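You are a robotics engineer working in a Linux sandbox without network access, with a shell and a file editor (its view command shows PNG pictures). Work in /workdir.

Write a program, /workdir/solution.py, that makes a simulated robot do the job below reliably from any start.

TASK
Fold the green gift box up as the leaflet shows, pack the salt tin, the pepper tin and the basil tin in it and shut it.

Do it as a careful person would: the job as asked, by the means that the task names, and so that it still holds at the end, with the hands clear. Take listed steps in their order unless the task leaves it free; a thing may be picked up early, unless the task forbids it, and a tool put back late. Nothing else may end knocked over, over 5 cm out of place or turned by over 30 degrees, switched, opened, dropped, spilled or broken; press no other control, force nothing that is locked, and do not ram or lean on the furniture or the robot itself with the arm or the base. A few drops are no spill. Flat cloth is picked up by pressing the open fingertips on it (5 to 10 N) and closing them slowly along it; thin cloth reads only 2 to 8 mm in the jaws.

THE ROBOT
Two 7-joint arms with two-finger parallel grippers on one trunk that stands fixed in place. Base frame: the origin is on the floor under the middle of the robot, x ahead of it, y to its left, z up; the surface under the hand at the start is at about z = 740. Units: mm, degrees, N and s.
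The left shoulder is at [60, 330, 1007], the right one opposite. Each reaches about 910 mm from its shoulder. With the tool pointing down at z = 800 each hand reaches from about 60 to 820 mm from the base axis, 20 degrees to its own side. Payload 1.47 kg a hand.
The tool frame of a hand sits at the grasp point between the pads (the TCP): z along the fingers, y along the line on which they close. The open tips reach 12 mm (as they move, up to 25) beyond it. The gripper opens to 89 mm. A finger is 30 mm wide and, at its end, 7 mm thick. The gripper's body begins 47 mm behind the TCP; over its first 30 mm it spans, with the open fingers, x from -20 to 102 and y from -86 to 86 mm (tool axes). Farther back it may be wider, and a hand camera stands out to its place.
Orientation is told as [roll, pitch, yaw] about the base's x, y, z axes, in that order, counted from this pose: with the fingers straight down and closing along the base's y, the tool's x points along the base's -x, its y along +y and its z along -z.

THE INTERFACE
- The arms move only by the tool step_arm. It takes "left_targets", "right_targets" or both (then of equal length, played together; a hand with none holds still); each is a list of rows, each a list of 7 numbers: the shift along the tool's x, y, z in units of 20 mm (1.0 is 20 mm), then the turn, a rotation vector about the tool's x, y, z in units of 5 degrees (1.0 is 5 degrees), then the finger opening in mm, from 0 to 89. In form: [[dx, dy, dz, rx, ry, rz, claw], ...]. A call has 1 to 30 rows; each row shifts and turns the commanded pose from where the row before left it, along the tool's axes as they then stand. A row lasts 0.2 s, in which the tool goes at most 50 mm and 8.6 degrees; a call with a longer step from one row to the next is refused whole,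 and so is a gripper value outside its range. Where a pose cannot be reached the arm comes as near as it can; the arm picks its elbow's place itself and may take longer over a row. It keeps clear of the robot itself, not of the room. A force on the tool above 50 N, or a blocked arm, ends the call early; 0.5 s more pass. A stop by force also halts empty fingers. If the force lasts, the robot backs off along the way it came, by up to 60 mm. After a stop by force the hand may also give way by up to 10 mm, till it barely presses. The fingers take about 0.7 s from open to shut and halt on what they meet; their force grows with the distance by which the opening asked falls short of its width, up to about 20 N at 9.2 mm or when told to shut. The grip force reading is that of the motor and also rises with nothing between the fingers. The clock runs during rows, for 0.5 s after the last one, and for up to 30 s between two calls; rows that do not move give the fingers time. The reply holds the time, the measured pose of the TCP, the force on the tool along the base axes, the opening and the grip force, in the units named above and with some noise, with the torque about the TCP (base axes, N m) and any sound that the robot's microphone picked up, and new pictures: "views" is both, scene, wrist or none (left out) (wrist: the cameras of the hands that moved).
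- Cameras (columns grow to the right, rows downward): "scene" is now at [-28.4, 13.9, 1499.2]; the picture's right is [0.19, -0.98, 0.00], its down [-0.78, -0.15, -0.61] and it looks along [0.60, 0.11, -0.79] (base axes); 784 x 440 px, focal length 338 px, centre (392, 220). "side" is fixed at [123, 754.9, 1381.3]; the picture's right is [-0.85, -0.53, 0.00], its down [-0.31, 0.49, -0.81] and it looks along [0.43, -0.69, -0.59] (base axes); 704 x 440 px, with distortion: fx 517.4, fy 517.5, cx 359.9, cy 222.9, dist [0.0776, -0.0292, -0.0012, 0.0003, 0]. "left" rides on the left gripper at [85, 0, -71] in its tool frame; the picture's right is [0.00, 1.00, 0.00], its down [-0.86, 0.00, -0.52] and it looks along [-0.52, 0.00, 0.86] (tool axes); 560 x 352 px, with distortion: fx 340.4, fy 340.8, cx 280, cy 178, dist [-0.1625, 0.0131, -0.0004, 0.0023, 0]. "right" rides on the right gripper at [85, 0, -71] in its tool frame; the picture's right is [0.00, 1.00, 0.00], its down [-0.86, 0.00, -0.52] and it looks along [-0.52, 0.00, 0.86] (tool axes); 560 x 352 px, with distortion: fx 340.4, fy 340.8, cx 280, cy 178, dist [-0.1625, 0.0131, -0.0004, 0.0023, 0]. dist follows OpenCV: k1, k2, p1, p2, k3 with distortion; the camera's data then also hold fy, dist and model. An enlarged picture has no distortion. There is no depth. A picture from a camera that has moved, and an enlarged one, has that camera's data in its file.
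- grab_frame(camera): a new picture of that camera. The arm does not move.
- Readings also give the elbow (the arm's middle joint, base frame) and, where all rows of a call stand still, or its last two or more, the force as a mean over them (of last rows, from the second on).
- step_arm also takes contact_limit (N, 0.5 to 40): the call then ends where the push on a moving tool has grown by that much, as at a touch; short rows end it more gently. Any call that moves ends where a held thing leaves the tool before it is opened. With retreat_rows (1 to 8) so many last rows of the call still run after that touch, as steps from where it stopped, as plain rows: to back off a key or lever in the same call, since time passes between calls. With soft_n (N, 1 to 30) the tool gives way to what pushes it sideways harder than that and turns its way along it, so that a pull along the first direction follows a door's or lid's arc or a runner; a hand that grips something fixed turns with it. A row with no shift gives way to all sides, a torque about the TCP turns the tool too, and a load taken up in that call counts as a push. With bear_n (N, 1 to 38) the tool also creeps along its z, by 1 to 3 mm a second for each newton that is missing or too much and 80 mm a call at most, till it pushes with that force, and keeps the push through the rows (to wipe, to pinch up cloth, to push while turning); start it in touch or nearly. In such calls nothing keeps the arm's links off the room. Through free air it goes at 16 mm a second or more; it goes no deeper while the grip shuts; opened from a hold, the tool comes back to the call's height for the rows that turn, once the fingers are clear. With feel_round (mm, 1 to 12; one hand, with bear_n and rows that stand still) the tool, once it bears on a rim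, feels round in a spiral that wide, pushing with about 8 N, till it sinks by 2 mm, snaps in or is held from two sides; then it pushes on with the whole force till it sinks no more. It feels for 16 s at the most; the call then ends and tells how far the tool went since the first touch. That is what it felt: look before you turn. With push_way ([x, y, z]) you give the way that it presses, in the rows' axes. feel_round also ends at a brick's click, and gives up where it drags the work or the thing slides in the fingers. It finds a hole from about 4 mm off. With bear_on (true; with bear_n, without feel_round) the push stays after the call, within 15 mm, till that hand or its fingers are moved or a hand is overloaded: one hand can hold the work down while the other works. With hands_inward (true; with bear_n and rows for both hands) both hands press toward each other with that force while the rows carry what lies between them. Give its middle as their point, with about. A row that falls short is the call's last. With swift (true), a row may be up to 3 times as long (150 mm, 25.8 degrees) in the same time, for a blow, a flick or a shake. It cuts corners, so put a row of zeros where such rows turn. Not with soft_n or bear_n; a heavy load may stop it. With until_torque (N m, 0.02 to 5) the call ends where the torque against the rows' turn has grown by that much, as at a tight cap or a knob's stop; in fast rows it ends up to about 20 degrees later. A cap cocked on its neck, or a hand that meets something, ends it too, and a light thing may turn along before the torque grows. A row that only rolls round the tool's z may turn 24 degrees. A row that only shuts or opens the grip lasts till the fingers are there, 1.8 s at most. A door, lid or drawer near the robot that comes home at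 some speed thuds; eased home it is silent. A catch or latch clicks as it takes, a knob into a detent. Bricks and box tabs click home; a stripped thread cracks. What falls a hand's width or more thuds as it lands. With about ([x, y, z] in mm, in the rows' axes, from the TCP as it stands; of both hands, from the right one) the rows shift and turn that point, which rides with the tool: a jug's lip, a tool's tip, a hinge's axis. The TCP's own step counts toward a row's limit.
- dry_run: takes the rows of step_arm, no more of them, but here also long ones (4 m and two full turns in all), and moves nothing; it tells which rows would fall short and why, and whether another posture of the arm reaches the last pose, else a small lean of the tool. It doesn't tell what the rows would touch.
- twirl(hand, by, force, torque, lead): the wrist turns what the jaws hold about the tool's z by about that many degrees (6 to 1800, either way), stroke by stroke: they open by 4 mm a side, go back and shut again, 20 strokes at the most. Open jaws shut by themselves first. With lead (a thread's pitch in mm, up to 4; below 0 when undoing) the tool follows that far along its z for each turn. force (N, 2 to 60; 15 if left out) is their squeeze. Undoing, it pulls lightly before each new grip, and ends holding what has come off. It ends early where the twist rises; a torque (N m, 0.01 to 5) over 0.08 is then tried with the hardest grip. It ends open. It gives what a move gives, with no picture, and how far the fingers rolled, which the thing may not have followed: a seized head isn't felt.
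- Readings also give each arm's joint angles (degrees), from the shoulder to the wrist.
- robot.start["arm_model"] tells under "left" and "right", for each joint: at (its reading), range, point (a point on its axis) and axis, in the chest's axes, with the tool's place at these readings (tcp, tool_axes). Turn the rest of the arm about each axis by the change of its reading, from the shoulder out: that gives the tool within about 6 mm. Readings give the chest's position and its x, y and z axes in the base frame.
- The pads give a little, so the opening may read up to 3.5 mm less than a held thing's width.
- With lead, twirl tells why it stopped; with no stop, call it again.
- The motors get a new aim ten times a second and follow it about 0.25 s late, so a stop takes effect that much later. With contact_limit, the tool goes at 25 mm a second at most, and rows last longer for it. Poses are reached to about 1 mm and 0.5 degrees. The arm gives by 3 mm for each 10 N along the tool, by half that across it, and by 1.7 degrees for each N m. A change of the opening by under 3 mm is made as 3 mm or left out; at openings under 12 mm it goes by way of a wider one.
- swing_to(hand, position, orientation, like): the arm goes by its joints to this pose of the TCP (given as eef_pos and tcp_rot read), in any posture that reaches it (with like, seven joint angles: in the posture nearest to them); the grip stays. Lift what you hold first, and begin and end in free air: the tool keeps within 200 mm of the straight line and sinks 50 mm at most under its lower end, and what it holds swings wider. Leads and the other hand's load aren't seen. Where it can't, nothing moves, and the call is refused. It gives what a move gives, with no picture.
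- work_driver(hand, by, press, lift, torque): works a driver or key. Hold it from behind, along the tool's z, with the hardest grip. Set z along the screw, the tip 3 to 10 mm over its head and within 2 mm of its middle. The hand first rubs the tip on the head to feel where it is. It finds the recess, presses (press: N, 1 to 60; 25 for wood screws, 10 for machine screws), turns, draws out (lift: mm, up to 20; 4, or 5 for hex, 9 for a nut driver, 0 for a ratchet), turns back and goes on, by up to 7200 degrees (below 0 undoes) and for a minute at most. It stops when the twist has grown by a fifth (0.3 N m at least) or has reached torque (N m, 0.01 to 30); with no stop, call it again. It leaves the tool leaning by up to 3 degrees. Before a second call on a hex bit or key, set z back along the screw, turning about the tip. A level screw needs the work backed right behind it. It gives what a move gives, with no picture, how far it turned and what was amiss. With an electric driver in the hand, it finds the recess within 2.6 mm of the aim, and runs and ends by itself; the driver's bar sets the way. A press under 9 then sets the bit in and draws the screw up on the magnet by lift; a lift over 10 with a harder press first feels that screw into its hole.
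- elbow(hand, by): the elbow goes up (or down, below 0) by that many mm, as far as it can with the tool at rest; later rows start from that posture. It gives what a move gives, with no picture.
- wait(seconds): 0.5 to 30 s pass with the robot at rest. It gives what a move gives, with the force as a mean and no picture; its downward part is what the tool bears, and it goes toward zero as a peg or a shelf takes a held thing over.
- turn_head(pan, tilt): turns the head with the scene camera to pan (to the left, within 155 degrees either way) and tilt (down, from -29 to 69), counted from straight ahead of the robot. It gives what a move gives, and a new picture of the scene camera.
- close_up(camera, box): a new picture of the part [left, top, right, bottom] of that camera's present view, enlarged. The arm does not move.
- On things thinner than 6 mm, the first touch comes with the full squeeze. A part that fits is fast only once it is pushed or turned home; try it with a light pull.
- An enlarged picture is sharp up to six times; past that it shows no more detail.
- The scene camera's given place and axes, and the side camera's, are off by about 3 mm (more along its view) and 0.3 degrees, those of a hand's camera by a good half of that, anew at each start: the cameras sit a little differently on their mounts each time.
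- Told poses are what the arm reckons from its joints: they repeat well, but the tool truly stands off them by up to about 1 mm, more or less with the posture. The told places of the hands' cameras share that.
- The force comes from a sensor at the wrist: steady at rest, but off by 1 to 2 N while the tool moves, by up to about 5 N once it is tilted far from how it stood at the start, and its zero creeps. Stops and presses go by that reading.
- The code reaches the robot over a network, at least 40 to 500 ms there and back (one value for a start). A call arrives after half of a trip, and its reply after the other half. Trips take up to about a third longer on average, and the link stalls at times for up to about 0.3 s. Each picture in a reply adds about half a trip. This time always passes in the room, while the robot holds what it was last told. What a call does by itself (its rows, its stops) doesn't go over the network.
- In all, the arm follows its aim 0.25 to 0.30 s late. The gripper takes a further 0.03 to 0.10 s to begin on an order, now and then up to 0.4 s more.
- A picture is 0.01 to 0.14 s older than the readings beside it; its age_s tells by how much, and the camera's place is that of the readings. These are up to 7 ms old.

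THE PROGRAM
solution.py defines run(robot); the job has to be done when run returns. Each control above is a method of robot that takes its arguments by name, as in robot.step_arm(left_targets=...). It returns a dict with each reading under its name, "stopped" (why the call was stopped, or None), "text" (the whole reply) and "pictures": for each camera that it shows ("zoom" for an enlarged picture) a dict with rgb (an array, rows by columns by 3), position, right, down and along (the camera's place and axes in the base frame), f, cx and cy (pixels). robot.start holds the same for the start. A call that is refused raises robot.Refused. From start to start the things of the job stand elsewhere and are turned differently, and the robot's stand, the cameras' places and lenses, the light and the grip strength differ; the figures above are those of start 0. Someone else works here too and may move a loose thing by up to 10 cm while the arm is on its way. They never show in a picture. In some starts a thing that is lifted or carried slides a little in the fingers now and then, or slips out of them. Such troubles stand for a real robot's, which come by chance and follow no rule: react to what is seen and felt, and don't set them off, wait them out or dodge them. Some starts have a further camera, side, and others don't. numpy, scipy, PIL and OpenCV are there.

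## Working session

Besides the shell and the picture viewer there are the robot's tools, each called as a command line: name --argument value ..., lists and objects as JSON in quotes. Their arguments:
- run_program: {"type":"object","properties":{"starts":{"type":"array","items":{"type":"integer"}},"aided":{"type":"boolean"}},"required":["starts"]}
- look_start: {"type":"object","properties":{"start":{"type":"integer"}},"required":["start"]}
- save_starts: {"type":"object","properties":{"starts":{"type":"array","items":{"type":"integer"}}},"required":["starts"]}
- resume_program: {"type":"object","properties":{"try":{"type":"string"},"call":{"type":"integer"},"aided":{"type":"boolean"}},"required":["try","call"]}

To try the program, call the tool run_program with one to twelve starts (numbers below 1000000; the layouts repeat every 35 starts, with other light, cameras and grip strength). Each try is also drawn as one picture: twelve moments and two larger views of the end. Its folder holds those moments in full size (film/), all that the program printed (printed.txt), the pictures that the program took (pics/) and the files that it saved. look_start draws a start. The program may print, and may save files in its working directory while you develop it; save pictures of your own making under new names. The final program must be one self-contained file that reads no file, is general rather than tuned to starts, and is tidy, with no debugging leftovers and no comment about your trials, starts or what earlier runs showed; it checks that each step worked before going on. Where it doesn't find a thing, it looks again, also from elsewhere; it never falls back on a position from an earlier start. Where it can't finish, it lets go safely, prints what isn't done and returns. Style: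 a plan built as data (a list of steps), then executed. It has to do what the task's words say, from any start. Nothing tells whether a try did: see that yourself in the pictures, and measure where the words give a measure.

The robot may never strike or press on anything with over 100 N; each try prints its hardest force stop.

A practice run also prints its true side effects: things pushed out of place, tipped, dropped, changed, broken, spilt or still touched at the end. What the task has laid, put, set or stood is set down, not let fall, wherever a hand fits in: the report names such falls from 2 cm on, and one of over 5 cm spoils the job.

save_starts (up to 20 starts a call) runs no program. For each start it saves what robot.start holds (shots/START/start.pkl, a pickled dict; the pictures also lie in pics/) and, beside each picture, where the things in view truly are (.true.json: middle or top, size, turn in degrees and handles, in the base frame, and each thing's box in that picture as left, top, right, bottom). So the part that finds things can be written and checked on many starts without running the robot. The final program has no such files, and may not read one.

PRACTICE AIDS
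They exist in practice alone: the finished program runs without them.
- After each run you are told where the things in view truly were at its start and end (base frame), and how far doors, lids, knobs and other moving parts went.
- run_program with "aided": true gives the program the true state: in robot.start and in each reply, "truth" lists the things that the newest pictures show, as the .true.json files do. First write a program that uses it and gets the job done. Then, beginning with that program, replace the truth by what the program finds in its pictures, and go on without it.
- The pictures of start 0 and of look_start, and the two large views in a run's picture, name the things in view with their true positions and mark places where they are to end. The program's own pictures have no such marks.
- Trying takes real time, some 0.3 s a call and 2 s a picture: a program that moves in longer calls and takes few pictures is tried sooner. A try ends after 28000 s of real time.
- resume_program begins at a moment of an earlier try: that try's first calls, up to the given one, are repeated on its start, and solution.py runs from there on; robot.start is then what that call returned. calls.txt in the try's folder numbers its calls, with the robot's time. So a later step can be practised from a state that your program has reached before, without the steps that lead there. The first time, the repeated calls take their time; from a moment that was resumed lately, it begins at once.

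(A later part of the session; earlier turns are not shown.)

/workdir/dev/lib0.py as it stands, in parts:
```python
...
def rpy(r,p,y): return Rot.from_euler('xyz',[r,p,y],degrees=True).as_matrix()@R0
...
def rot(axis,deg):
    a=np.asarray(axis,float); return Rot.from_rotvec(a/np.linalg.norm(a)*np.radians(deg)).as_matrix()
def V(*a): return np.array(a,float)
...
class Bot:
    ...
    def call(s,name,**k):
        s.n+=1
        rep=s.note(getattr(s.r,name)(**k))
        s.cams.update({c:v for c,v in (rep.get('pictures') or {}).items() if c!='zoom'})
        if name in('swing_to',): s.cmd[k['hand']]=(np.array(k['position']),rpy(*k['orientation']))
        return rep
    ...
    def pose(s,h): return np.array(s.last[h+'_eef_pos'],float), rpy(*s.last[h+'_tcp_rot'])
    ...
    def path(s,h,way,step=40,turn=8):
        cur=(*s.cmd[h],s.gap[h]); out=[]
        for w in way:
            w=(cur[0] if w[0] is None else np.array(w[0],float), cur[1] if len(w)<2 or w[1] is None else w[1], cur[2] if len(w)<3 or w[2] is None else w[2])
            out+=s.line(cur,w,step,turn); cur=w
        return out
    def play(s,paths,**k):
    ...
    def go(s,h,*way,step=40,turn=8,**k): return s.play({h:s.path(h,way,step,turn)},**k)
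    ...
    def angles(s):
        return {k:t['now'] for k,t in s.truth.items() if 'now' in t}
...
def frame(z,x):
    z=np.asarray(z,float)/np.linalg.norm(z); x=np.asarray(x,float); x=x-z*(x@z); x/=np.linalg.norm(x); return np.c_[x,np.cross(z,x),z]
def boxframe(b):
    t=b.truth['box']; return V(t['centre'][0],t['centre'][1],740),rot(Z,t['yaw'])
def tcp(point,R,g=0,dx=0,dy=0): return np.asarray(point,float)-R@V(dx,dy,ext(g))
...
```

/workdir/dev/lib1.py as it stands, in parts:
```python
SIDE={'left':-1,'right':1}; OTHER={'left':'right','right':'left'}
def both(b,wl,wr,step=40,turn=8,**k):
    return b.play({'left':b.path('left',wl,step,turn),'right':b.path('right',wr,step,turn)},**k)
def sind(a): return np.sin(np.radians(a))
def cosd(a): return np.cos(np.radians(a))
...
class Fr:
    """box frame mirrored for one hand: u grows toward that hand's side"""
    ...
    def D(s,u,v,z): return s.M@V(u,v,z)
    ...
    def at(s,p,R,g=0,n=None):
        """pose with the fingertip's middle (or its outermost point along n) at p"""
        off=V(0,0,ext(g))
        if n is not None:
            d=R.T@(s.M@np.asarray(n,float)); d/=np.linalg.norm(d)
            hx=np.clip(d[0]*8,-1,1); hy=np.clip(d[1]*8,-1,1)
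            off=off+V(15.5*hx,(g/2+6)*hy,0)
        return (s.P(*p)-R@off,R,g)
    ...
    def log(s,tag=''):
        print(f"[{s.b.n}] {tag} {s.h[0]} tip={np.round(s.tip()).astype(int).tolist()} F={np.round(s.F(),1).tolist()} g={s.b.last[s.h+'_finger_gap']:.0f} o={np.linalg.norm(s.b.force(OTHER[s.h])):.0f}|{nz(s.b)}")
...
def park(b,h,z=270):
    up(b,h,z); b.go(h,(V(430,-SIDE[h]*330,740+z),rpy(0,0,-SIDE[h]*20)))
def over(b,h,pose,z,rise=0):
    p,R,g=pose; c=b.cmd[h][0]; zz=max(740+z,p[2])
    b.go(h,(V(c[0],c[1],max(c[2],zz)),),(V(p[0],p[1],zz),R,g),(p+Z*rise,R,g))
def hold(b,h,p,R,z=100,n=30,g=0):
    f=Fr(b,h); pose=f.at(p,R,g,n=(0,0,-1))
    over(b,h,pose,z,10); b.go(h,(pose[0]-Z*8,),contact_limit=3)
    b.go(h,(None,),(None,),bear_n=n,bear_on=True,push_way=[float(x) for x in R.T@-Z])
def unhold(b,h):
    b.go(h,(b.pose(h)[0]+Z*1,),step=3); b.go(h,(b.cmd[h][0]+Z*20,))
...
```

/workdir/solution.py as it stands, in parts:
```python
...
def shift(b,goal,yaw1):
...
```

```bash
cd /workdir; cat dev/s_*.py; cat dev/e12.py; cat dev/kin.py dev/util.py dev/mont.py
```

```text
def grasp_front(b,o,W,u=45,z=130):
    g=Fr(b,o); R=g.R(90,0,-20); e=V(0,-sind(20),cosd(20))
    top=V(u,-54-62.5*cosd(W),62.5*sind(W))
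    over(b,o,g.at(top+e*25,R,50),z); b.go(o,g.at(top-e*26,R,50))
    p=g.at(V(u,-54,1.3)+e*34,R,0)
    b.go(o,(p[0],R,12),step=10); b.go(o,(None,None,0),(None,),(None,)); g.log('grasp')
    return g
def roll(b,g,pose,deg,pivot):
    Q=rot(g.B@Y,-SIDE[g.h]*-deg); P=g.P(pivot,0,0)
    return (P+Q@(pose[0]-P),Q@pose[1],0)
def back(b,h='right'):
    o=OTHER[h]
    g=grasp_front(b,o,b.angles()['front wall']); home=b.cmd[o]
    f=Fr(b,h); R=f.R(0,60,0)
    def A(a,u=None):
        u=93
        r=126; side=np.interp(a,[0,45,90],[16,23,17])
        return f.at((u,54+r*cosd(a)+side*sind(a),r*sind(a)-side*cosd(a)*(a<90)),R)
    over(b,h,f.at((175,180,20),R),130)
    b.go(o,*[roll(b,g,home,d,135) for d in (4,8,12,15)]); g.log('tilt')
    b.go(h,f.at((93,180,20),R),step=15); f.log('under')
    b.go(o,*[roll(b,g,home,d,135) for d in (10,5,0)]); g.log('down')
    b.go(o,(None,None,40),(None,),(None,)); b.go(o,(b.cmd[o][0]-home[1][:,2]*60,)); g.log('off')
    hold(b,o,(25,-5,2.6),g.R(20,15,-5),z=110,n=20); g.log('hold')
    for aa in ((17,25),(35,45),(55,65),(75,85)):
        b.go(h,*[A(a) for a in aa],step=15); f.log()
    assert b.angles()['back wall']>40
    b.go(h,A(70),A(55),A(40),A(30),step=20); f.log('free')
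    unhold(b,o); g=Fr(b,o)
    hold(b,o,(125,-15,2.6),g.R(10,40,0),z=110,n=20); g.log('hold')
    f=Fr(b,h); lo=30
    for top in (150,155,158):
        b.go(h,*[A(a) for a in np.r_[np.arange(lo,top,8),top,top]],step=20); f.log(f'top {top}')
        lo=70
        b.go(h,*[A(a) for a in np.r_[np.arange(top,lo,-15),lo]],step=30); f.log()
    b.go(h,(b.cmd[h][0]+f.D(80,0,20),))
def ear(b,h,sv,W=80,tops=(160,160)):
    f=Fr(b,h); e=V(0,sv*cosd(W),sind(W)); n=V(0,-sv*sind(W),cosd(W))
    def A(a):
        r=40
        R=f.R(10,10,-10) if sv<0 else f.R(0,np.interp(a,[20,110],[55,35]),-12)
        d=X*cosd(a)+n*sind(a); m=-X*sind(a)+n*cosd(a)
        return f.at(V(85,sv*54,1.3)+e*28+d*r-m*1.3,R,n=m)
    s=A(-20)
    if sv<0: over(b,h,s,130)
    else:
        over(b,h,(s[0]+f.D(60,0,30),s[1],0),130); b.go(h,s)
    lo=-10
    for top in tops:
        b.go(h,*[A(a) for a in np.r_[np.arange(lo,top,15),top,top]],step=10); f.log(f'top {top}')
        lo=70
        b.go(h,*[A(a) for a in np.r_[np.arange(top,lo,-20),lo]],step=15); f.log()
    b.go(h,(b.cmd[h][0]+f.D(30,0,90),))
def lift(b,f,R,edge,n,hinge,pre,top,travel=14):
    """friction lift: edge point, n = push direction, hinge = (point, direction the flap lies in)"""
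    h=f.h; n=V(*n); edge=V(*edge)
    T=lambda p: f.at(p,R,0,n=n)
    over(b,h,T(edge-n*8),90,10)
    b.go(h,(T(edge-n*8-Z*8)[0],),contact_limit=2)
    z0=(b.cmd[h][0]-T(edge)[0])[2]-1.5
    b.go(h,(T(edge-n*3+Z*z0)[0],)); 
    for s in np.arange(0,travel,1.5):
        b.go(h,(T(edge+n*s+Z*z0)[0],))
        if -f.F()@n>pre: break
    f.log(f'pre {s}'); print(b.force(OTHER[h]))
    hp,out=V(*hinge[0]),V(*hinge[1]); r=(edge-hp)@out
    for aa in ((0,2,4,8,12,16),(20,25,30,35,top)):
        b.go(h,*[(T(edge+n*s+out*r*(cosd(a)-1)+Z*(z0+1.2+r*sind(a)))[0],) for a in aa],step=10); f.log('arc')
def FA(f,a,r=50): return f.at((35,-54-r*cosd(a)-1.3*sind(a),1.3+r*sind(a)-1.3*cosd(a)),f.R(90,12,-17),n=(0,1,0))
def front(b,h='right'):
    o=OTHER[h]; g=Fr(b,o)
    hold(b,o,(15,20,2.6),g.R(90,20,25),n=28); g.log('hold')
    f=Fr(b,h)
    lift(b,f,f.R(90,0,8.5),(28,-116.5,0),(0,1,0),((0,-54,0),(0,-1,0)),13,45)
    assert b.angles()['front wall']>20
    R=f.R(90,12,-17)
    b.go(h,(b.cmd[h][0]+f.D(0,-35,0),),f.at((35,-130,30),R),f.at((35,-130,10),R),f.at((35,-118,10),R),step=15); f.log('free')
    b.go(h,*[FA(f,a) for a in np.r_[np.arange(15,125,10),125]],step=10); f.log()
    b.go(h,*[FA(f,a) for a in np.r_[np.arange(120,45,-15),45]],step=15); f.log()
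    park(b,h,150); unhold(b,o)
def front2(b,h='right'):
    f=Fr(b,h); over(b,h,FA(f,35),130); lo=35
    for top in (144,148,150):
        b.go(h,*[FA(f,a) for a in np.r_[np.arange(lo,top,10),top,top]],step=10); f.log(f'top {top}')
        lo=65
        b.go(h,*[FA(f,a) for a in np.r_[np.arange(top,lo,-15),lo]],step=15); f.log()
    up(b,h,130)
def shift(b,goal,yaw1):
    for it in range(4):
        b.call('grab_frame',camera='scene')
        c,B=boxframe(b); yaw=b.truth['box']['yaw']; d=(yaw1-yaw+180)%360-180
        if abs(d)<3 and np.linalg.norm(c-goal)<8: break
        best=None
        for sv in(1,-1):
            a=(yaw+sv*24+90+90)%180-90
            dd=np.clip(a+d,-65,65)-a
            sc=abs(d-dd)+max(0,abs(a)-65)*5+abs(a)*.01
            if best is None or sc<best[0]: best=(sc,sv,dd)
        _,sv,d=best
        m=c+B@V(0,60,0); m1=goal+rot(Z,yaw1)@V(0,60,0)
        Rs={'left':rpy(0,0,20),'right':rpy(0,0,-20)}
        sg=1 if (B@V(134,55*sv,0))[1]>0 else -1
        def spot(h,t):
            s=sg if h=='left' else -sg
            Bt=rot(Z,yaw+d*t); ct=m+(m1-m)*t-Bt@V(0,60,0); L=Bt.T@Rs[h]
            return ct+Bt@V(s*(134.5+2+16*abs(L[0,0])+6*abs(L[0,1])),s*sv*(55+2+16*abs(L[1,0])+6*abs(L[1,1])),0)
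        both(b,*[[(tcp(spot(h,0)+Z*80,Rs[h]),Rs[h],0),(tcp(spot(h,0)+Z*10,Rs[h]),)] for h in Rs])
        z={}
        for h in Rs:
            b.go(h,(tcp(spot(h,0)-Z*5,Rs[h]),),contact_limit=2); z[h]=b.cmd[h][0][2]-.8
        n=int(max(abs(d)/4,np.linalg.norm(m-m1)/12))+2
        b.play({h:[(V(*tcp(spot(h,t),Rs[h])[:2],z[h]),Rs[h],0) for t in np.linspace(0,1,n)] for h in Rs})

        both(b,*[[(b.cmd[h][0]+Z*80,)] for h in Rs]); print(nz(b))
def lift3(b,f,R,edge,n,hinge,pre,angles,key):
    h=f.h; n=V(*n); edge=V(*edge)
    T=lambda p: f.at(p,R,0,n=n)
    over(b,h,T(edge-n*8),110,10); still(b,h,2); F0=f.F()
    b.go(h,(T(edge-n*8-Z*8)[0],),contact_limit=2)
    z0=(b.cmd[h][0]-T(edge)[0])[2]-1.5
    b.go(h,(T(edge-n*3+Z*z0)[0],)); 
    for s in np.arange(0,16,1.5):
        b.go(h,(T(edge+n*s+Z*z0)[0],))
        F=f.F()-F0
        if -F@n-.3*F[2]>pre: break
    o=[f'{key} z0={z0:.1f} s={s} F={np.round(F,1)}']
    hp,out=V(*hinge[0]),V(*hinge[1]); r=(edge-hp)@out
    for a in angles:
        d=-out*cosd(a)-Z*sind(a); m=n+out*(-(n@out))+d*(-(n@out))
        b.go(h,T(edge+m*s+out*r*(cosd(a)-1)+Z*(z0+1.2+r*sind(a))),step=20)
        fa=-(f.F()-F0)@m; o.append(f"{b.angles().get(key,-1):.0f}/{fa:.0f}")
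        s+=np.clip((pre-fa)/2,-.5,2.5)
    print(*o,nz(b))
    b.go(h,(b.cmd[h][0]-f.D(*n)*40+Z*5,),step=20); print('   rest',nz(b))
def run(robot):
    b=Bot(robot); shift(b,V(510,0,740),-90); park(b,'right',150)
    g=Fr(b,'left'); hold(b,'left',(15,20,2.6),g.R(90,20,25),n=28); f=Fr(b,'right')
    lift3(b,f,f.R(90,0,9),(28,-116.5,0),(0,1,0),((0,-54,0),(0,-1,0)),11,(3,9,16,24,32,40,48),'front wall')
    park(b,'right',150); unhold(b,'left')
    g=Fr(b,'left'); hold(b,'left',(25,-5,2.6),g.R(20,15,-12),z=120,n=24); f=Fr(b,'right')
    lift3(b,f,f.R(110,-3.5,-9.5),(107,204.2,0),(-.337,-.941,0),((0,54,0),(0,1,0)),7,(3,9,15,21,27,33,40,47),'back wall')
    f=Fr(b,'right')
    lift3(b,f,f.R(0,-9,0),(219.5,0,0),(-1,0,0),((88.3,0,0),(1,0,0)),6,(3,9,15,21,27,33,40,47),'right outer wall')
    park(b,'right',150); unhold(b,'left')
class Kin:
    def __init__(s,m,chest):
        s.at=np.array(m['at'],float); s.rng=np.array(m['range'],float)
        s.pt=np.array(m['point'],float)+np.array(chest); s.ax=np.array(m['axis'],float); s.ax/=np.linalg.norm(s.ax,axis=1)[:,None]
        s.tcp=np.array(m['tcp'],float)+np.array(chest); s.R=np.array(m['tool_axes'],float).T
        u,_,vt=np.linalg.svd(s.R); s.R=u@vt
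    def fk(s,q):
        R=np.eye(3); t=np.zeros(3); P=[];A=[]
        Rs=Rot.from_rotvec(s.ax*np.radians(np.asarray(q)-s.at)[:,None]).as_matrix()
        for i in range(7):
            P.append(R@s.pt[i]+t); A.append(R@s.ax[i])
            t=R@(s.pt[i]-Rs[i]@s.pt[i])+t; R=R@Rs[i]
        return R@s.tcp+t,R@s.R,np.array(P),np.array(A)
    def ik(s,p,R,q,pull=None,it=60):
        q=np.array(q,float)
        for k in range(it):
            t,Q,P,A=s.fk(q)
            e=np.r_[(p-t)/200,Rot.from_matrix(R@Q.T).as_rotvec()]
            J=np.c_[np.cross(A,t-P)/200,A].T
            Ji=J.T@np.linalg.inv(J@J.T+1e-3*np.eye(6))
            d=Ji@e
            if pull is not None and k<it-10: d+=(np.eye(7)-Ji@J)@np.radians(pull-q)*0.3
            elif np.linalg.norm(e)<1e-4: break
            d=np.degrees(d); d*=min(1,15/max(1e-9,np.abs(d).max()))
            q=np.clip(q+d,s.rng[:,0]+3,s.rng[:,1]-3)
        t,Q,P,A=s.fk(q)
        return q,np.linalg.norm(p-t)+200*np.linalg.norm(Rot.from_matrix(R@Q.T).as_rotvec())
exec(open('/workdir/dev/lib0.py').read())
import json,cv2,glob
from PIL import Image
def load(f):
    f=f.replace('.png','')
    c=json.load(open(f+'.json')); c={k:np.array(v) if isinstance(v,list) else v for k,v in c.items()}; c['rgb']=np.array(Image.open(f+'.png').convert('RGB')); return c
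import sys
from PIL import Image, ImageDraw
out=sys.argv[1]; cols=int(sys.argv[2]); fs=sys.argv[3:]
ims=[Image.open(f).convert('RGB') for f in fs]
w=max(i.width for i in ims); h=max(i.height for i in ims)
sc=min(1,1900/(w*cols)); w=int(w*sc); h=int(h*sc)
W=Image.new('RGB',(w*cols,h*((len(ims)+cols-1)//cols)))
for i,im in enumerate(ims):
    im=im.resize((int(im.width*sc),int(im.height*sc)),Image.LANCZOS); ImageDraw.Draw(im).text((4,2),fs[i].split('/')[-1],fill=(255,255,0))
    W.paste(im,((i%cols)*w,(i//cols)*h))
W.save(out)
```

View /workdir/start0/pics/000_scene.png

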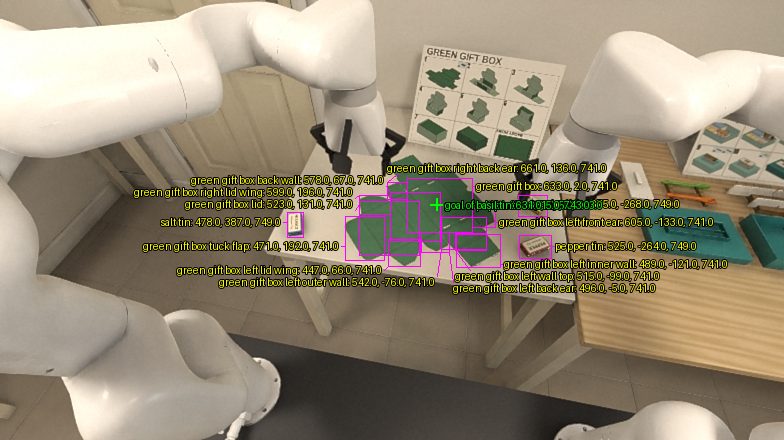

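```bash
cd /workdir; ls pics runs/002_start0/pics runs/003_start9/pics runs/026_start2 runs/026_start2/pics; cat dev/e1.py; cat shots/2/pics/*scene.true.json | head -120
```

```text
pics:
all.png
leaf.png
m.png
m2.png

runs/002_start0/pics:
000_left.json
000_left.png
000_right.json
000_right.png
000_scene.json
000_scene.png
000_side.json
000_side.png
001_zoom.json
001_zoom.png
002_zoom.json
002_zoom.png
003_zoom.json
003_zoom.png
004_zoom.json
004_zoom.png
005_zoom.json
005_zoom.png
006_zoom.json
006_zoom.png
007_zoom.json
007_zoom.png
008_zoom.json
008_zoom.png

runs/003_start9/pics:
000_left.json
000_left.png
000_right.json
000_right.png
000_scene.json
000_scene.png
000_side.json
000_side.png
001_left.json
001_left.png
001_right.json
001_right.png
002_zoom.json
002_zoom.png
003_zoom.json
003_zoom.png
004_zoom.json
004_zoom.png
010_zoom.json
010_zoom.png
011_zoom.json
011_zoom.png
033_right.json
033_right.png

runs/026_start2:
calls.txt
film
film.png
pics
printed.txt
solution.py

runs/026_start2/pics:
046_scene.json
046_scene.png
def run(robot):
    b=Bot(robot); b.cams=dict(robot.start['pictures'])
    # look down at the blank with the left camera vertical
    r=b.play({'right':b.path('right',[(V(400,-450,1000),)]),'left':b.path('left',[(V(560,-60,1080),rpy(0,31,0))])},views='wrist')
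    print(r['text']); b.show('left')
    b.cams.update(r['pictures'])
    for bx in ([90,0,470,240],[100,60,290,180],[270,60,460,180]):
        b.call('close_up',camera='left',box=bx)
    r=b.go('left',(V(450,150,900),rpy(0,0,0),0),(V(450,200,790),))
    print(r['text'])
    r=b.go('left',(V(450,200,740),),contact_limit=3)
    print(r['text'])
    r=b.go('left',(None,),(None,),(None,))
    b.show('left')
    r=b.go('left',(b.pose('left')[0]+V(0,0,30),))
    b.show('left')
    zoom(b,'side',b.pose('left')[0]+V(0,0,50),110)
    zoom(b,'scene',b.pose('left')[0]+V(0,0,50),130)
    for g in (89,60,40,20,10):
        r=b.go('left',(V(450,200,790),None,g),(None,),(None,),(None,))
        r=b.go('left',(V(450,200,740),),contact_limit=3)
        b.show('left',str(g))
        r=b.go('left',(V(450,200,790),None,g))
    # side views of the hand from the other hand
    r=b.play({'left':b.path('left',[(V(450,100,900),rpy(0,0,90),0)]),'right':b.path('right',[(V(450,-200,950),rpy(0,0,0))])})
    b.show('left'); b.show('right')
    r=b.go('right',(V(450,-150,950),rpy(0,-59,90)),views='wrist')
    b.show('right')
    print(r['text'])
    print(len(r['truth']),b.angles())
{"time_s": 0.0, "things": [{"name": "green gift box", "centre": [588.0, 30.0, 741.0], "size": [176.0, 108.0, 3.0], "yaw": -173.0, "tilt": 0, "foot_top_z": [740.0, 743.0], "box": [326, 189, 373, 240]}, {"name": "salt tin", "centre": [536.0, 240.0, 749.0], "size": [70.0, 40.0, 18.0], "yaw": -74.0, "tilt": 0, "foot_top_z": [740.0, 758.0], "box": [261, 224, 290, 245]}, {"name": "green gift box inside", "top": [589.0, 26.0, 743.0], "size": [132.0, 81.0], "yaw": -173.0}, {"name": "pepper tin", "centre": [542.0, -304.0, 749.0], "size": [70.0, 40.0, 18.0], "yaw": 0.0, "tilt": 0, "foot_top_z": [740.0, 758.0], "box": [451, 199, 471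, 222]}, {"name": "basil tin", "centre": [553.0, -385.0, 749.0], "size": [70.0, 40.0, 18.0], "yaw": 28.0, "tilt": 0, "foot_top_z": [740.0, 758.0], "box": [473, 194, 499, 216]}, {"name": "green gift box right lid wing", "centre": [509.0, -151.0, 741.0], "handles": [[488.0, -164.0, 741.0]], "moves": "turns", "axis": [-0.12, 0.99, 0.0], "pivot": [532.0, -146.0, 741.0], "now": 0.0, "shut_open": [90.0, 0.0], "box": [394, 217, 425, 236]}, {"name": "green gift box right front ear", "centre": [470.0, 100.0, 741.0], "handles": [[452.0, 94.0, 741.0]], "moves": "turns", "axis": [-0.12, 0.99, 0.0], "pivot": [493.0, 105.0, 741.0], "now": -0.0, "shut_open": [90.0, 0.0], "box": [314, 240, 337, 258]}, {"name": "green gift box right back ear", "centre": [490.0, -67.0, 741.0], "handles": [[472.0, -66.0, 741.0]], "moves": "turns", "axis": [-0.12, 0.99, 0.0], "pivot": [514.0, -66.0, 741.0], "now": 0.0, "shut_open": [90.0, 0.0], "box": [374, 227, 395, 245]}, {"name": "green gift box right outer wall", "centre": [469.0, 15.0, 741.0], "moves": "turns", "axis": [-0.12, 0.99, 0.0], "pivot": [500.0, 19.0, 741.0], "now": -0.0, "shut_open": [90.0, 0.0], "box": [336, 232, 379, 260]}, {"name": "green gift box right wall top", "centre": [434.0, 11.0, 741.0], "moves": "turns", "axis": [-0.12, 0.99, 0.0], "pivot": [438.0, 11.0, 741.0], "now": 0.0, "shut_open": [90.0, 0.0], "box": [341, 250, 378, 261]}, {"name": "green gift box front wall", "centre": [578.0, 114.0, 741.0], "moves": "turns", "axis": [0.99, 0.12, 0.0], "pivot": [581.0, 83.0, 741.0], "now": 0.0, "shut_open": [90.0, 0.0], "box": [307, 196, 336, 245]}, {"name": "green gift box right inner wall", "centre": [400.0, 7.0, 741.0], "handles": [[377.0, 4.0, 741.0]], "moves": "turns", "axis": [-0.12, 0.99, 0.0], "pivot": [431.0, 10.0, 741.0], "now":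 0.0, "shut_open": [90.0, 0.0], "box": [341, 252, 383, 281]}, {"name": "green gift box lid", "centre": [609.0, -139.0, 741.0], "moves": "turns", "axis": [-0.99, -0.12, 0.0], "pivot": [602.0, -86.0, 741.0], "now": -0.0, "shut_open": [90.0, 0.0], "box": [380, 181, 427, 225]}, {"name": "green gift box tuck flap", "centre": [619.0, -218.0, 741.0], "handles": [[621.0, -238.0, 741.0]], "moves": "turns", "axis": [-0.99, -0.12, 0.0], "pivot": [615.0, -190.0, 741.0], "now": -0.0, "shut_open": [90.0, 0.0], "box": [412, 180, 442, 216]}, {"name": "green gift box back wall", "centre": [599.0, -55.0, 741.0], "moves": "turns", "axis": [-0.99, -0.12, 0.0], "pivot": [595.0, -24.0, 741.0], "now": -0.0, "shut_open": [90.0, 0.0], "box": [360, 185, 394, 232]}, {"name": "green gift box left front ear", "centre": [686.0, 126.0, 741.0], "handles": [[704.0, 125.0, 741.0]], "moves": "turns", "axis": [0.12, -0.99, 0.0], "pivot": [662.0, 126.0, 741.0], "now": -0.0, "shut_open": [90.0, 0.0], "box": [307, 185, 325, 200]}]}
```

View /workdir/pics/leaf.png

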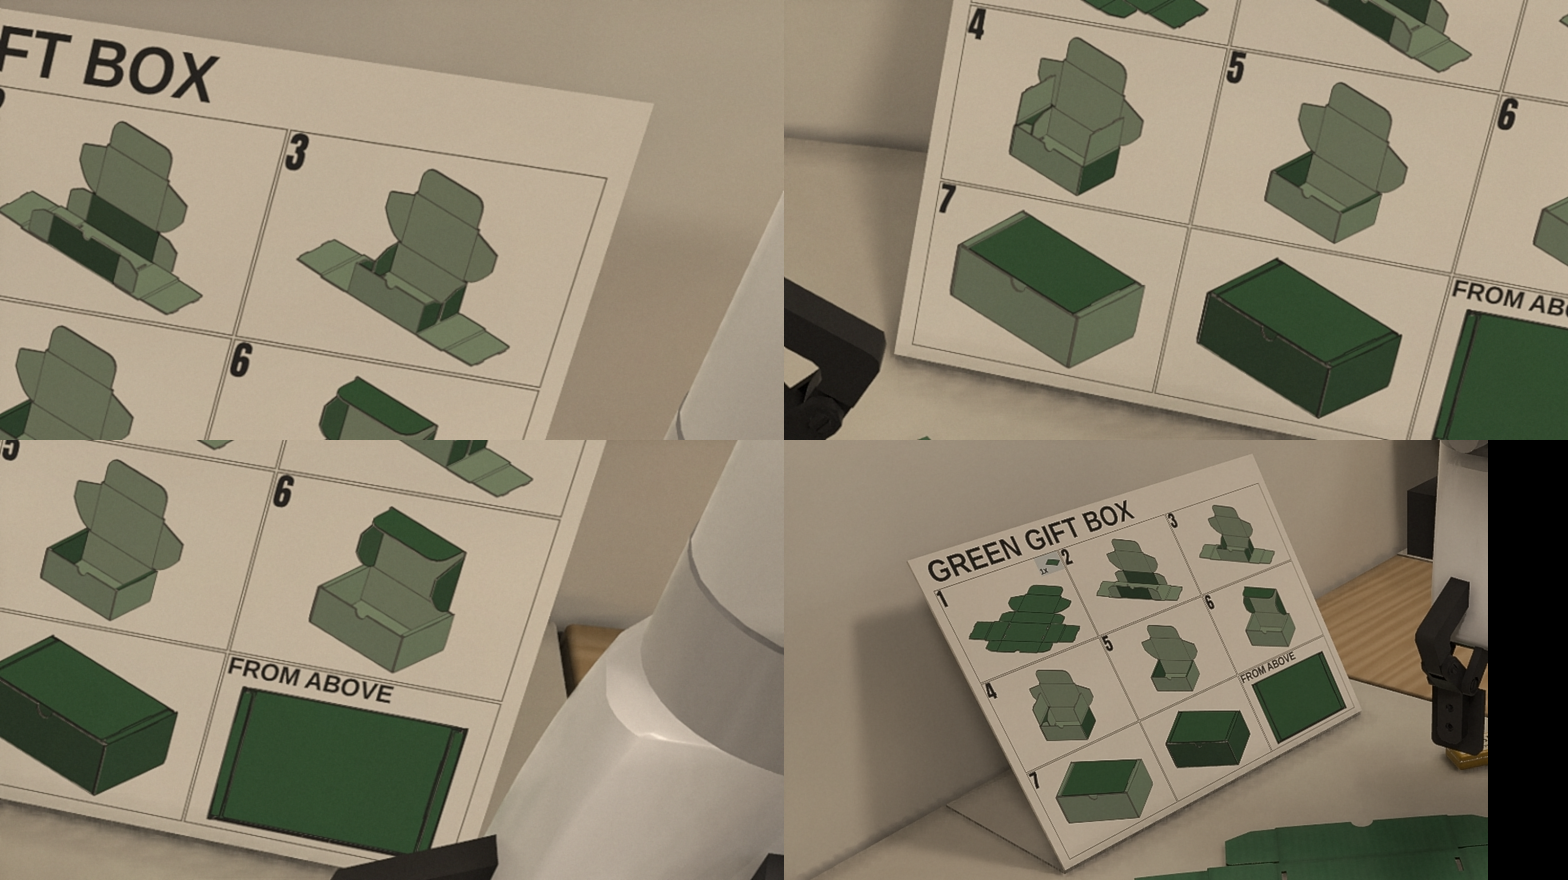

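View /workdir/runs/003_start9/pics/002_zoom.png

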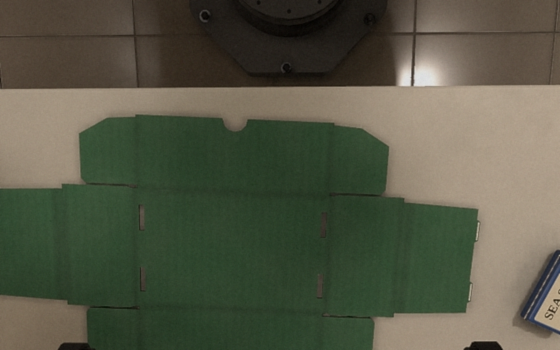

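View /workdir/pics/all.png

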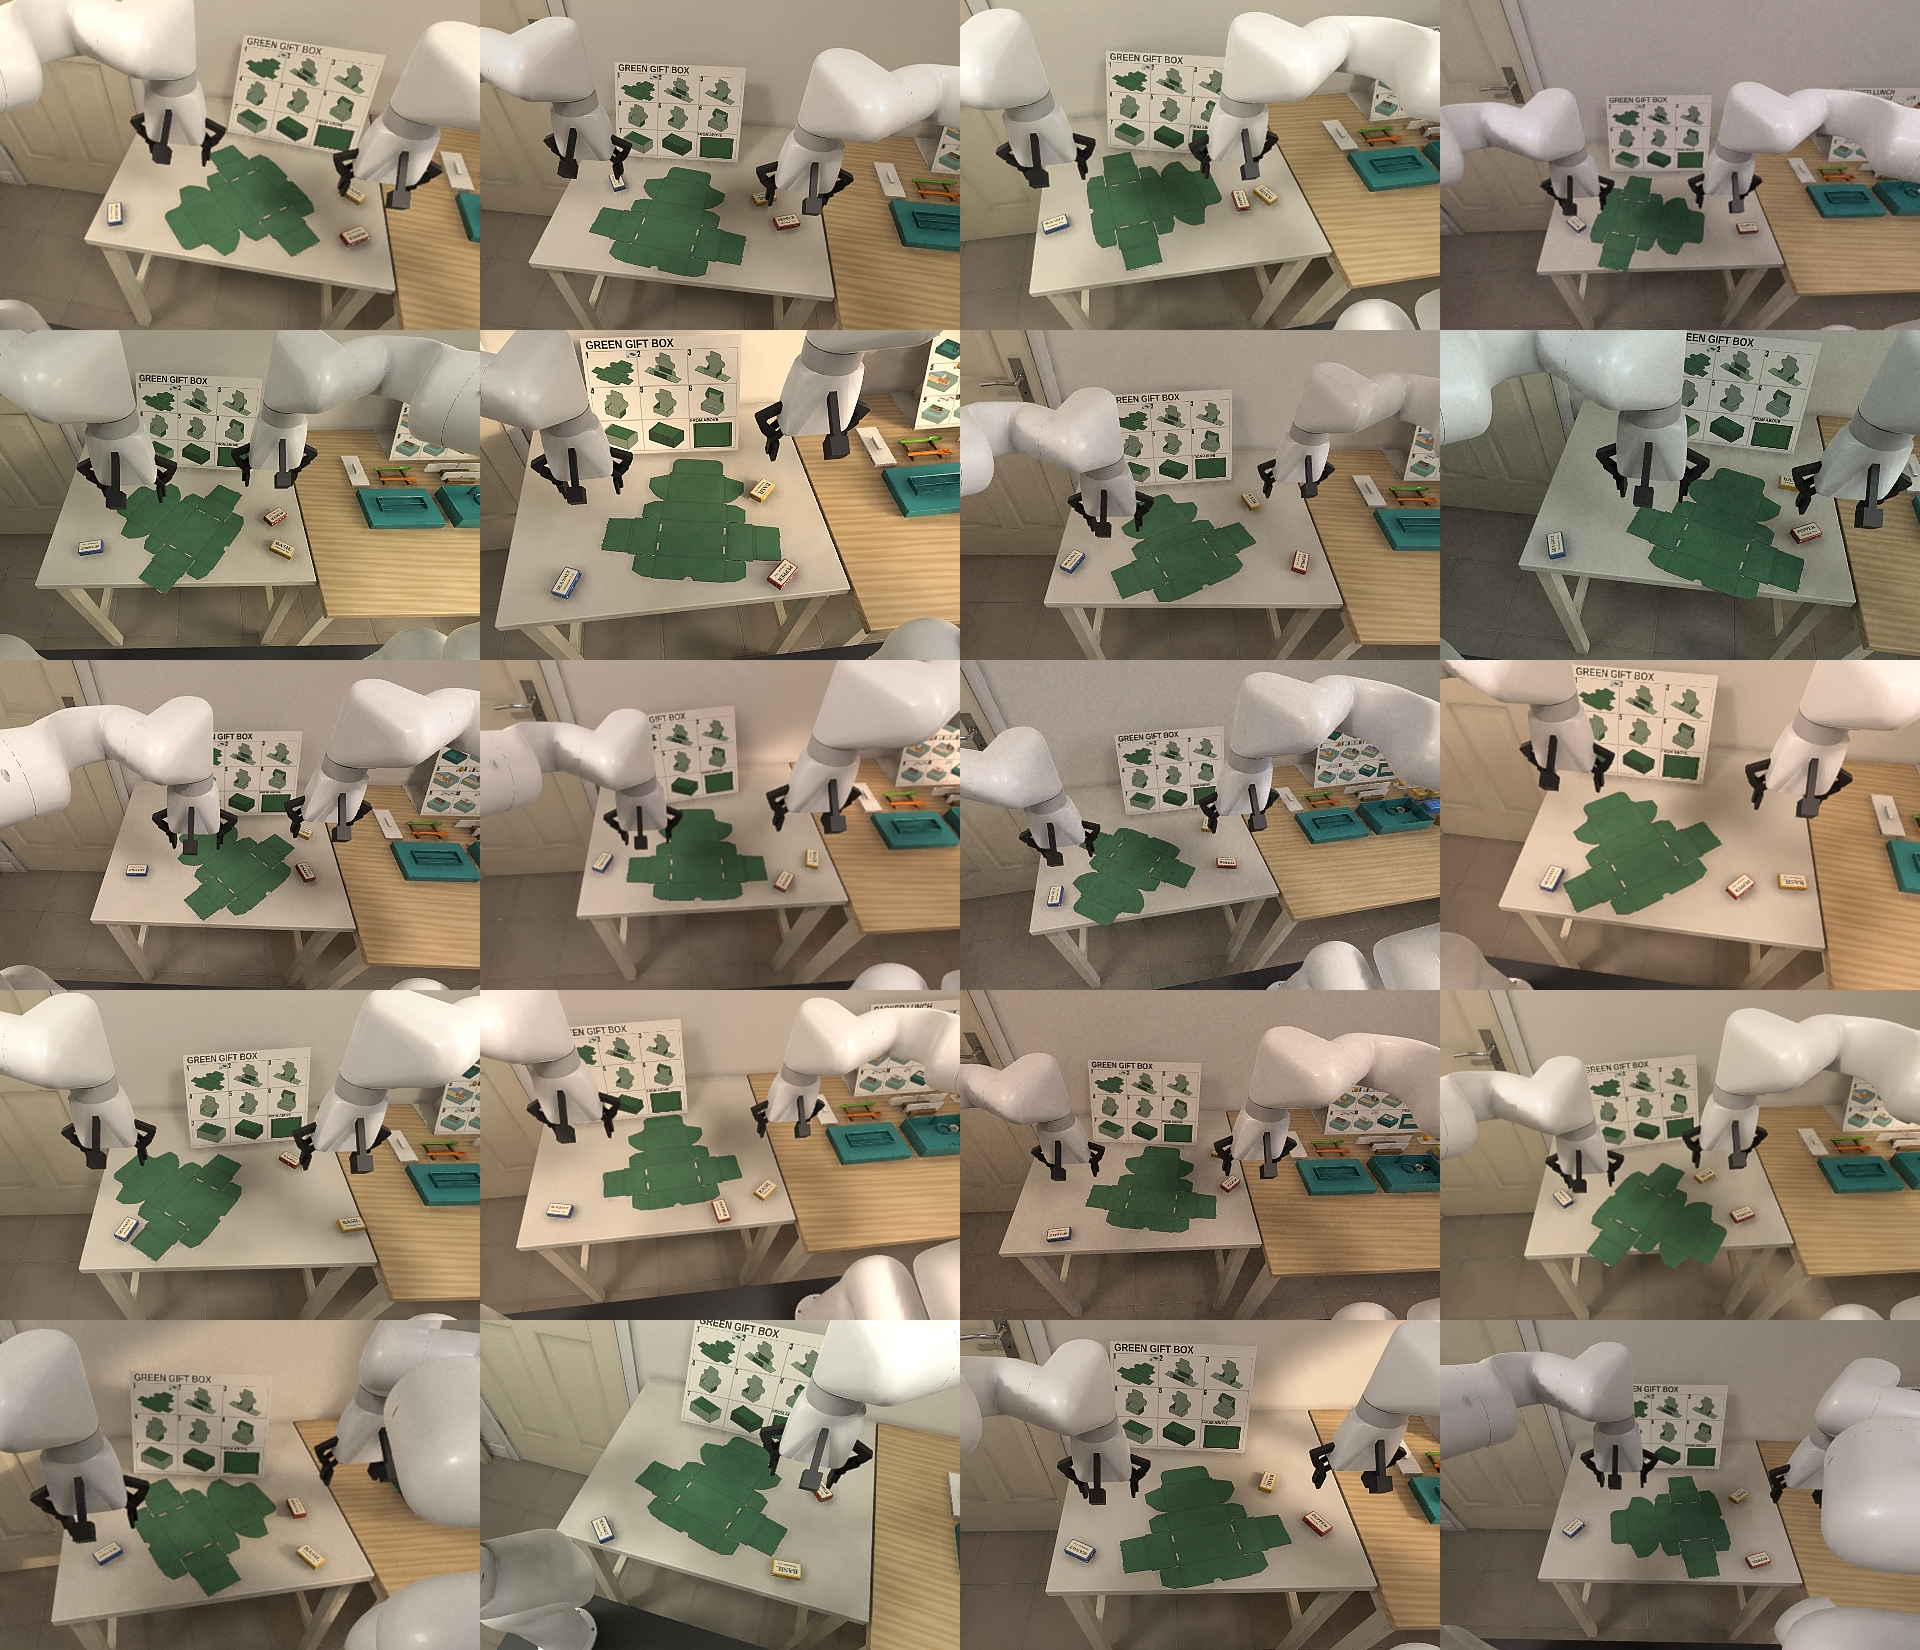

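```bash
cd /workdir; cat > dev/s_edge.py <<'EOF'
def probe_edge(b):
    P=[]
    for h in('left','right'):
        y=-SIDE[h]*200; R=rpy(0,0,-SIDE[h]*20)
        b.go(h,(V(250,y,900),R,0)); b.go(h,(tcp(V(250,y,728),R),R,0))
        b.go(h,(tcp(V(420,y,728),R),R,0),contact_limit=2,step=10)
        p=b.pose(h)[0]; P.append(V(p[0]+16*cosd(20)+6*sind(20),p[1]))
        b.go(h,(p-X*15,),(p-X*15+Z*120,))
    print('edge',P); return P
def front_edge(b,h='right',tops=(150,153)):
    o=OTHER[h]; g=Fr(b,o)
    hold(b,o,(15,25,2.6),g.R(90,20,25),n=22); g.log('hold')
    f=Fr(b,h); L=35
    def E(a,d=22):
        return f.at((35,-54-62.5*cosd(a)-1.3*sind(a)+d*sind(L),1.3+62.5*sind(a)-1.3*cosd(a)-d*cosd(L)),f.R(90,12,-L),n=(0,cosd(L),sind(L)))
    def A(a):
        r=np.interp(a,[55,90],[40,50]); l=np.interp(a,[55,110],[L,17])
        return f.at((35,-54-r*cosd(a)-1.3*sind(a),1.3+r*sind(a)-1.3*cosd(a)),f.R(90,12,-l),n=(0,1,0))
    p,R,_=E(0); s=(p+f.D(0,-22,-4),R,0)
    over(b,h,s,100); b.go(h,(p+f.D(0,0,-4),),step=10); f.log('under')
    b.go(h,*[E(a) for a in (0,8,16,24)],step=10); f.log()
    b.go(h,*[E(a) for a in (32,40,48,55)],step=10); f.log()
    lo=60
    for top in tops:
        b.go(h,*[A(a) for a in np.r_[np.arange(lo,top,10),top,top]],step=12); f.log(f'top {top}')
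        b.go(h,*[A(a) for a in np.r_[np.arange(top,65,-15),65]],step=20); f.log()
    park(b,h,150); unhold(b,o)
EOF
cat > dev/e13.py <<'EOF'
def run(robot):
    b=Bot(robot); b.call('grab_frame',camera='scene')
    both(b,[(b.cmd['left'][0]+Z*100,)],[(b.cmd['right'][0]+Z*100,)])
    P=probe_edge(b); d=P[0]-P[1]; yaw=np.degrees(np.arctan2(d[1],d[0]))-180; m=(P[0]+P[1])/2
    shift(b,V(*m,740)+rot(Z,yaw)@V(0,81,0),yaw); park(b,'right',150)
    front_edge(b)
EOF
cat dev/lib0.py dev/lib1.py dev/s_*.py dev/e13.py > solution.py
```

```text
(no output)
```

resume_program --try "017_start2" --call 9 --aided true

```text
start 2: the program ran to its end; ended at 84 s after 34 calls; force stops 0; side effects: none; picture: runs/028_start2/film.png
truly, at the start (base frame, mm): green gift box middle [588.0, 30.0, 741.0], turned -173.0 degrees; salt tin middle [536.0, 240.0, 749.0], turned -74.0 degrees; green gift box inside top [589.0, 26.0, 743.0], turned -173.0 degrees; pepper tin middle [542.0, -304.0, 749.0], turned 0.0 degrees; basil tin middle [553.0, -385.0, 749.0], turned 28.0 degrees; green gift box right lid wing middle [509.0, -151.0, 741.0], turned to 0.0 degrees (shut 90.0, open 0.0); green gift box right front ear middle [470.0, 100.0, 741.0], turned to -0.0 degrees (shut 90.0, open 0.0); green gift box right back ear middle [490.0, -67.0, 741.0], turned to 0.0 degrees (shut 90.0, open 0.0); green gift box right outer wall middle [469.0, 15.0, 741.0], turned to -0.0 degrees (shut 90.0, open 0.0); green gift box right wall top middle [434.0, 11.0, 741.0], turned to 0.0 degrees (shut 90.0, open 0.0); green gift box front wall middle [578.0, 114.0, 741.0], turned to 0.0 degrees (shut 90.0, open 0.0); green gift box right inner wall middle [400.0, 7.0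, 741.0], turned to 0.0 degrees (shut 90.0, open 0.0); green gift box lid middle [609.0, -139.0, 741.0], turned to -0.0 degrees (shut 90.0, open 0.0); green gift box tuck flap middle [619.0, -218.0, 741.0], turned to -0.0 degrees (shut 90.0, open 0.0); green gift box back wall middle [599.0, -55.0, 741.0], turned to -0.0 degrees (shut 90.0, open 0.0); green gift box left front ear middle [686.0, 126.0, 741.0], turned to -0.0 degrees (shut 90.0, open 0.0)
truly, at the end (base frame, mm): green gift box middle [430.0, -2.0, 742.0], turned -91.0 degrees; salt tin middle [482.0, 259.0, 749.0], turned -143.0 degrees; green gift box inside top [434.0, -2.0, 743.0], turned -91.0 degrees; pepper tin middle [542.0, -304.0, 749.0], turned 0.0 degrees; basil tin middle [553.0, -385.0, 749.0], turned 28.0 degrees; green gift box back wall middle [516.0, -3.0, 741.0], turned to -0.0 degrees (shut 90.0, open 0.0); green gift box front wall middle [370.0, -1.0, 772.0], turned to 78.6 degrees (shut 90.0, open 0.0); green gift box left back ear middle [516.0, 106.0, 742.0], turned to 0.0 degrees (shut 90.0, open 0.0); green gift box left outer wall middle [432.0, 118.0, 742.0], turned to 0.0 degrees (shut 90.0, open 0.0); green gift box right back ear middle [513.0, -112.0, 742.0], turned to 0.0 degrees (shut 90.0, open 0.0); green gift box left front ear middle [369.0, 108.0, 770.0], turned to -8.0 degrees (shut 90.0, open 0.0); green gift box right outer wall middle [428.0, -122.0, 742.0], turned to 0.0 degrees (shut 90.0, open 0.0); green gift box lid middle [600.0, -4.0, 741.0], turned to 0.0 degrees (shut 90.0, open 0.0); green gift box right front ear middle [365.0, -109.0, 770.0], turned to -8.0 degrees (shut 90.0, open 0.0); green gift box left wall top middle [433.0, 153.0, 742.0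], turned to 0.0 degrees (shut 90.0, open 0.0); green gift box right wall top middle [428.0, -156.0, 742.0], turned to 0.0 degrees (shut 90.0, open 0.0)
truly, parts that move: green gift box right lid wing turns from 90 (shut) to 0 (open) degrees: 0 at the start, 0 to 0 on the way, 0 at the end; green gift box right front ear turns from 90 (shut) to 0 (open) degrees: -0 at the start, -21.9 to -0 on the way, -8 at the end; green gift box right back ear turns from 90 (shut) to 0 (open) degrees: 0 at the start, 0 to 0 on the way, 0 at the end; green gift box right outer wall turns from 90 (shut) to 0 (open) degrees: -0 at the start, -0 to -0 on the way, 0 at the end; green gift box right wall top turns from 90 (shut) to 0 (open) degrees: 0 at the start, 0 to 0 on the way, 0 at the end; green gift box front wall turns from 90 (shut) to 0 (open) degrees: 0 at the start, 0 to 145.1 on the way, 78.6 at the end; green gift box right inner wall turns from 90 (shut) to 0 (open) degrees: 0 at the start, 0 to 0 on the way, 0 at the end; green gift box lid turns from 90 (shut) to 0 (open) degrees: -0 at the start, -0 to -0 on the way, 0 at the end
edge [array([340.98720279, 200.        ]), array([ 341.28720279, -200.6       ])]
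 @427,-1,-92,0
[22] hold l tip=[0, 21, 7] F=[4.0, -4.9, 18.8] g=0 o=0| @428,-1,-92,0
[24] under r tip=[44, -111, -27] F=[1.3, -5.2, -0.4] g=0 o=21| @430,-2,-92,0
[25]  r tip=[43, -106, 1] F=[1.2, -3.3, -2.4] g=0 o=22|fw=27 @430,-2,-91,0
[26]  r tip=[43, -84, 28] F=[0.8, -3.2, -2.9] g=0 o=21|fw=58 @430,-2,-91,0
[27] top 150 r tip=[31, -19, 31] F=[1.4, -7.3, 10.5] g=0 o=22|fw=143 lfe=-15 rfe=-15 @431,-3,-91,0
[28]  r tip=[29, -78, 38] F=[0.2, -0.4, 0.2] g=0 o=23|fw=73 lfe=-4 rfe=-4 @431,-3,-91,0
[29] top 153 r tip=[32, -18, 28] F=[2.4, -8.0, 12.8] g=0 o=23|fw=145 lfe=-22 rfe=-22 @431,-3,-91,0
[30]  r tip=[29, -79, 38] F=[0.6, -0.3, 0.2] g=0 o=23|fw=79 lfe=-8 rfe=-8 @431,-3,-91,0
```

```bash
cd /workdir; cat > dev/s_back.py <<'EOF'
def rolled(cB,h,deg,pivot=135):
    """the box frame rolled about a line on hand h's side"""
    c,B=cB; Q=rot(B@Y,SIDE[h]*deg); P=c+B@V(SIDE[h]*pivot,0,0); return (P+Q@(c-P),Q@B)
def front_grip(g,W=80,u=45,r=32,gap=0):
    e=V(0,-cosd(W),sind(W)); return g.at(V(u,-54,1.3)+e*r,g.R(90,0,W-90),gap)
def grasp_front(b,o,W,cB=None):
    g=Fr(b,o,cB)
    over(b,o,front_grip(g,W,r=85,gap=40),130); b.go(o,front_grip(g,W,gap=40),step=20)
    b.go(o,front_grip(g,W),(None,),(None,)); g.log('grasp')
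def wing_grip(f,a,lead=0,u=88,gap=0,dr=0):
    e=V(0,cosd(a),sind(a)); l=V(0,cosd(a+lead),sind(a+lead))
    R=frame(f.D(-1,0,0),f.D(*l))
    return f.at(V(u,54,1.3)+e*(63+dr)+l*55,R,gap)
def back(b,h='right',goal=None):
    o=OTHER[h]; cB=boxframe(b); W=b.angles()['front wall']
    grasp_front(b,o,W)
    cB=(V(490,0,740),rot(Z,-90))
    b.go(o,front_grip(Fr(b,o,(cB[0]+Z*1,cB[1])),W),step=20)
    fr=Fr(b,h,rolled(cB,o,28))
    over(b,h,wing_grip(fr,0,u=175,gap=60),200)
    b.go(o,*[front_grip(Fr(b,o,rolled(cB,o,d)),W) for d in (4,8,12,16,20,24,28)],views='scene'); Fr(b,o,cB).log('rolled')
    print(b.truth['right lid wing']['centre'],np.round(fr.P(103,168,1.3)))
    b.go(h,wing_grip(fr,0,gap=60),step=20); b.go(h,wing_grip(fr,0),(None,),(None,)); fr.log('wing')
    def two(steps):
        P={h:[],o:[]}
        for d,a,lead in steps:
            k=rolled(cB,o,d); P[h].append(wing_grip(Fr(b,h,k),a,lead,dr=a/60)); P[o].append(front_grip(Fr(b,o,k),W))
        b.play({x:b.path(x,P[x],step=40,turn=8) for x in P}); Fr(b,h,cB).log(str(steps[-1]))
    two([(28,2,4),(28,6,8),(28,11,10),(28,16,10)])
    two([(24,21,10),(20,26,10),(16,31,10),(12,36,10),(8,41,10),(4,46,10),(0,51,10)])
    two([(0,a,10) for a in range(57,101,6)])
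    g=Fr(b,o,cB); f=Fr(b,h,cB)
    b.go(o,front_grip(g,W,gap=30),(None,),(None,)); b.go(o,front_grip(g,W,r=90,gap=30),(b.cmd[o][0]+g.D(170,-40,90),)); f.log('alone')
    for top,dw in ((135,0),(135,10),(140,10)):
        b.go(h,*[wing_grip(f,a,10,dr=2) for a in np.r_[np.arange(100,top,7),top]]); f.log(f'top {top}')
        if dw: b.call('wait',seconds=dw); f.log('dwell')
        b.go(h,*[wing_grip(f,a,10*(a-80)/55,dr=2) for a in np.r_[np.arange(top,80,-7),80]])
        b.go(h,wing_grip(f,80,gap=60),(None,),(None,),(None,)); f.log('open')
        if top<140: b.go(h,wing_grip(f,80),(None,),(None,))
    b.go(h,wing_grip(f,80,u=175,gap=60),views='scene'); f.log('off')
EOF
cat > dev/e14.py <<'EOF'
def run(robot):
    b=Bot(robot); b.call('grab_frame',camera='scene')
    back(b)
EOF
cat dev/lib0.py dev/lib1.py dev/s_*.py dev/e14.py > solution.py; tail -3 runs/028_start2/calls.txt
```

```text
41 82.0 s step_arm
42 83.3 s step_arm
43 84.2 s step_arm
```

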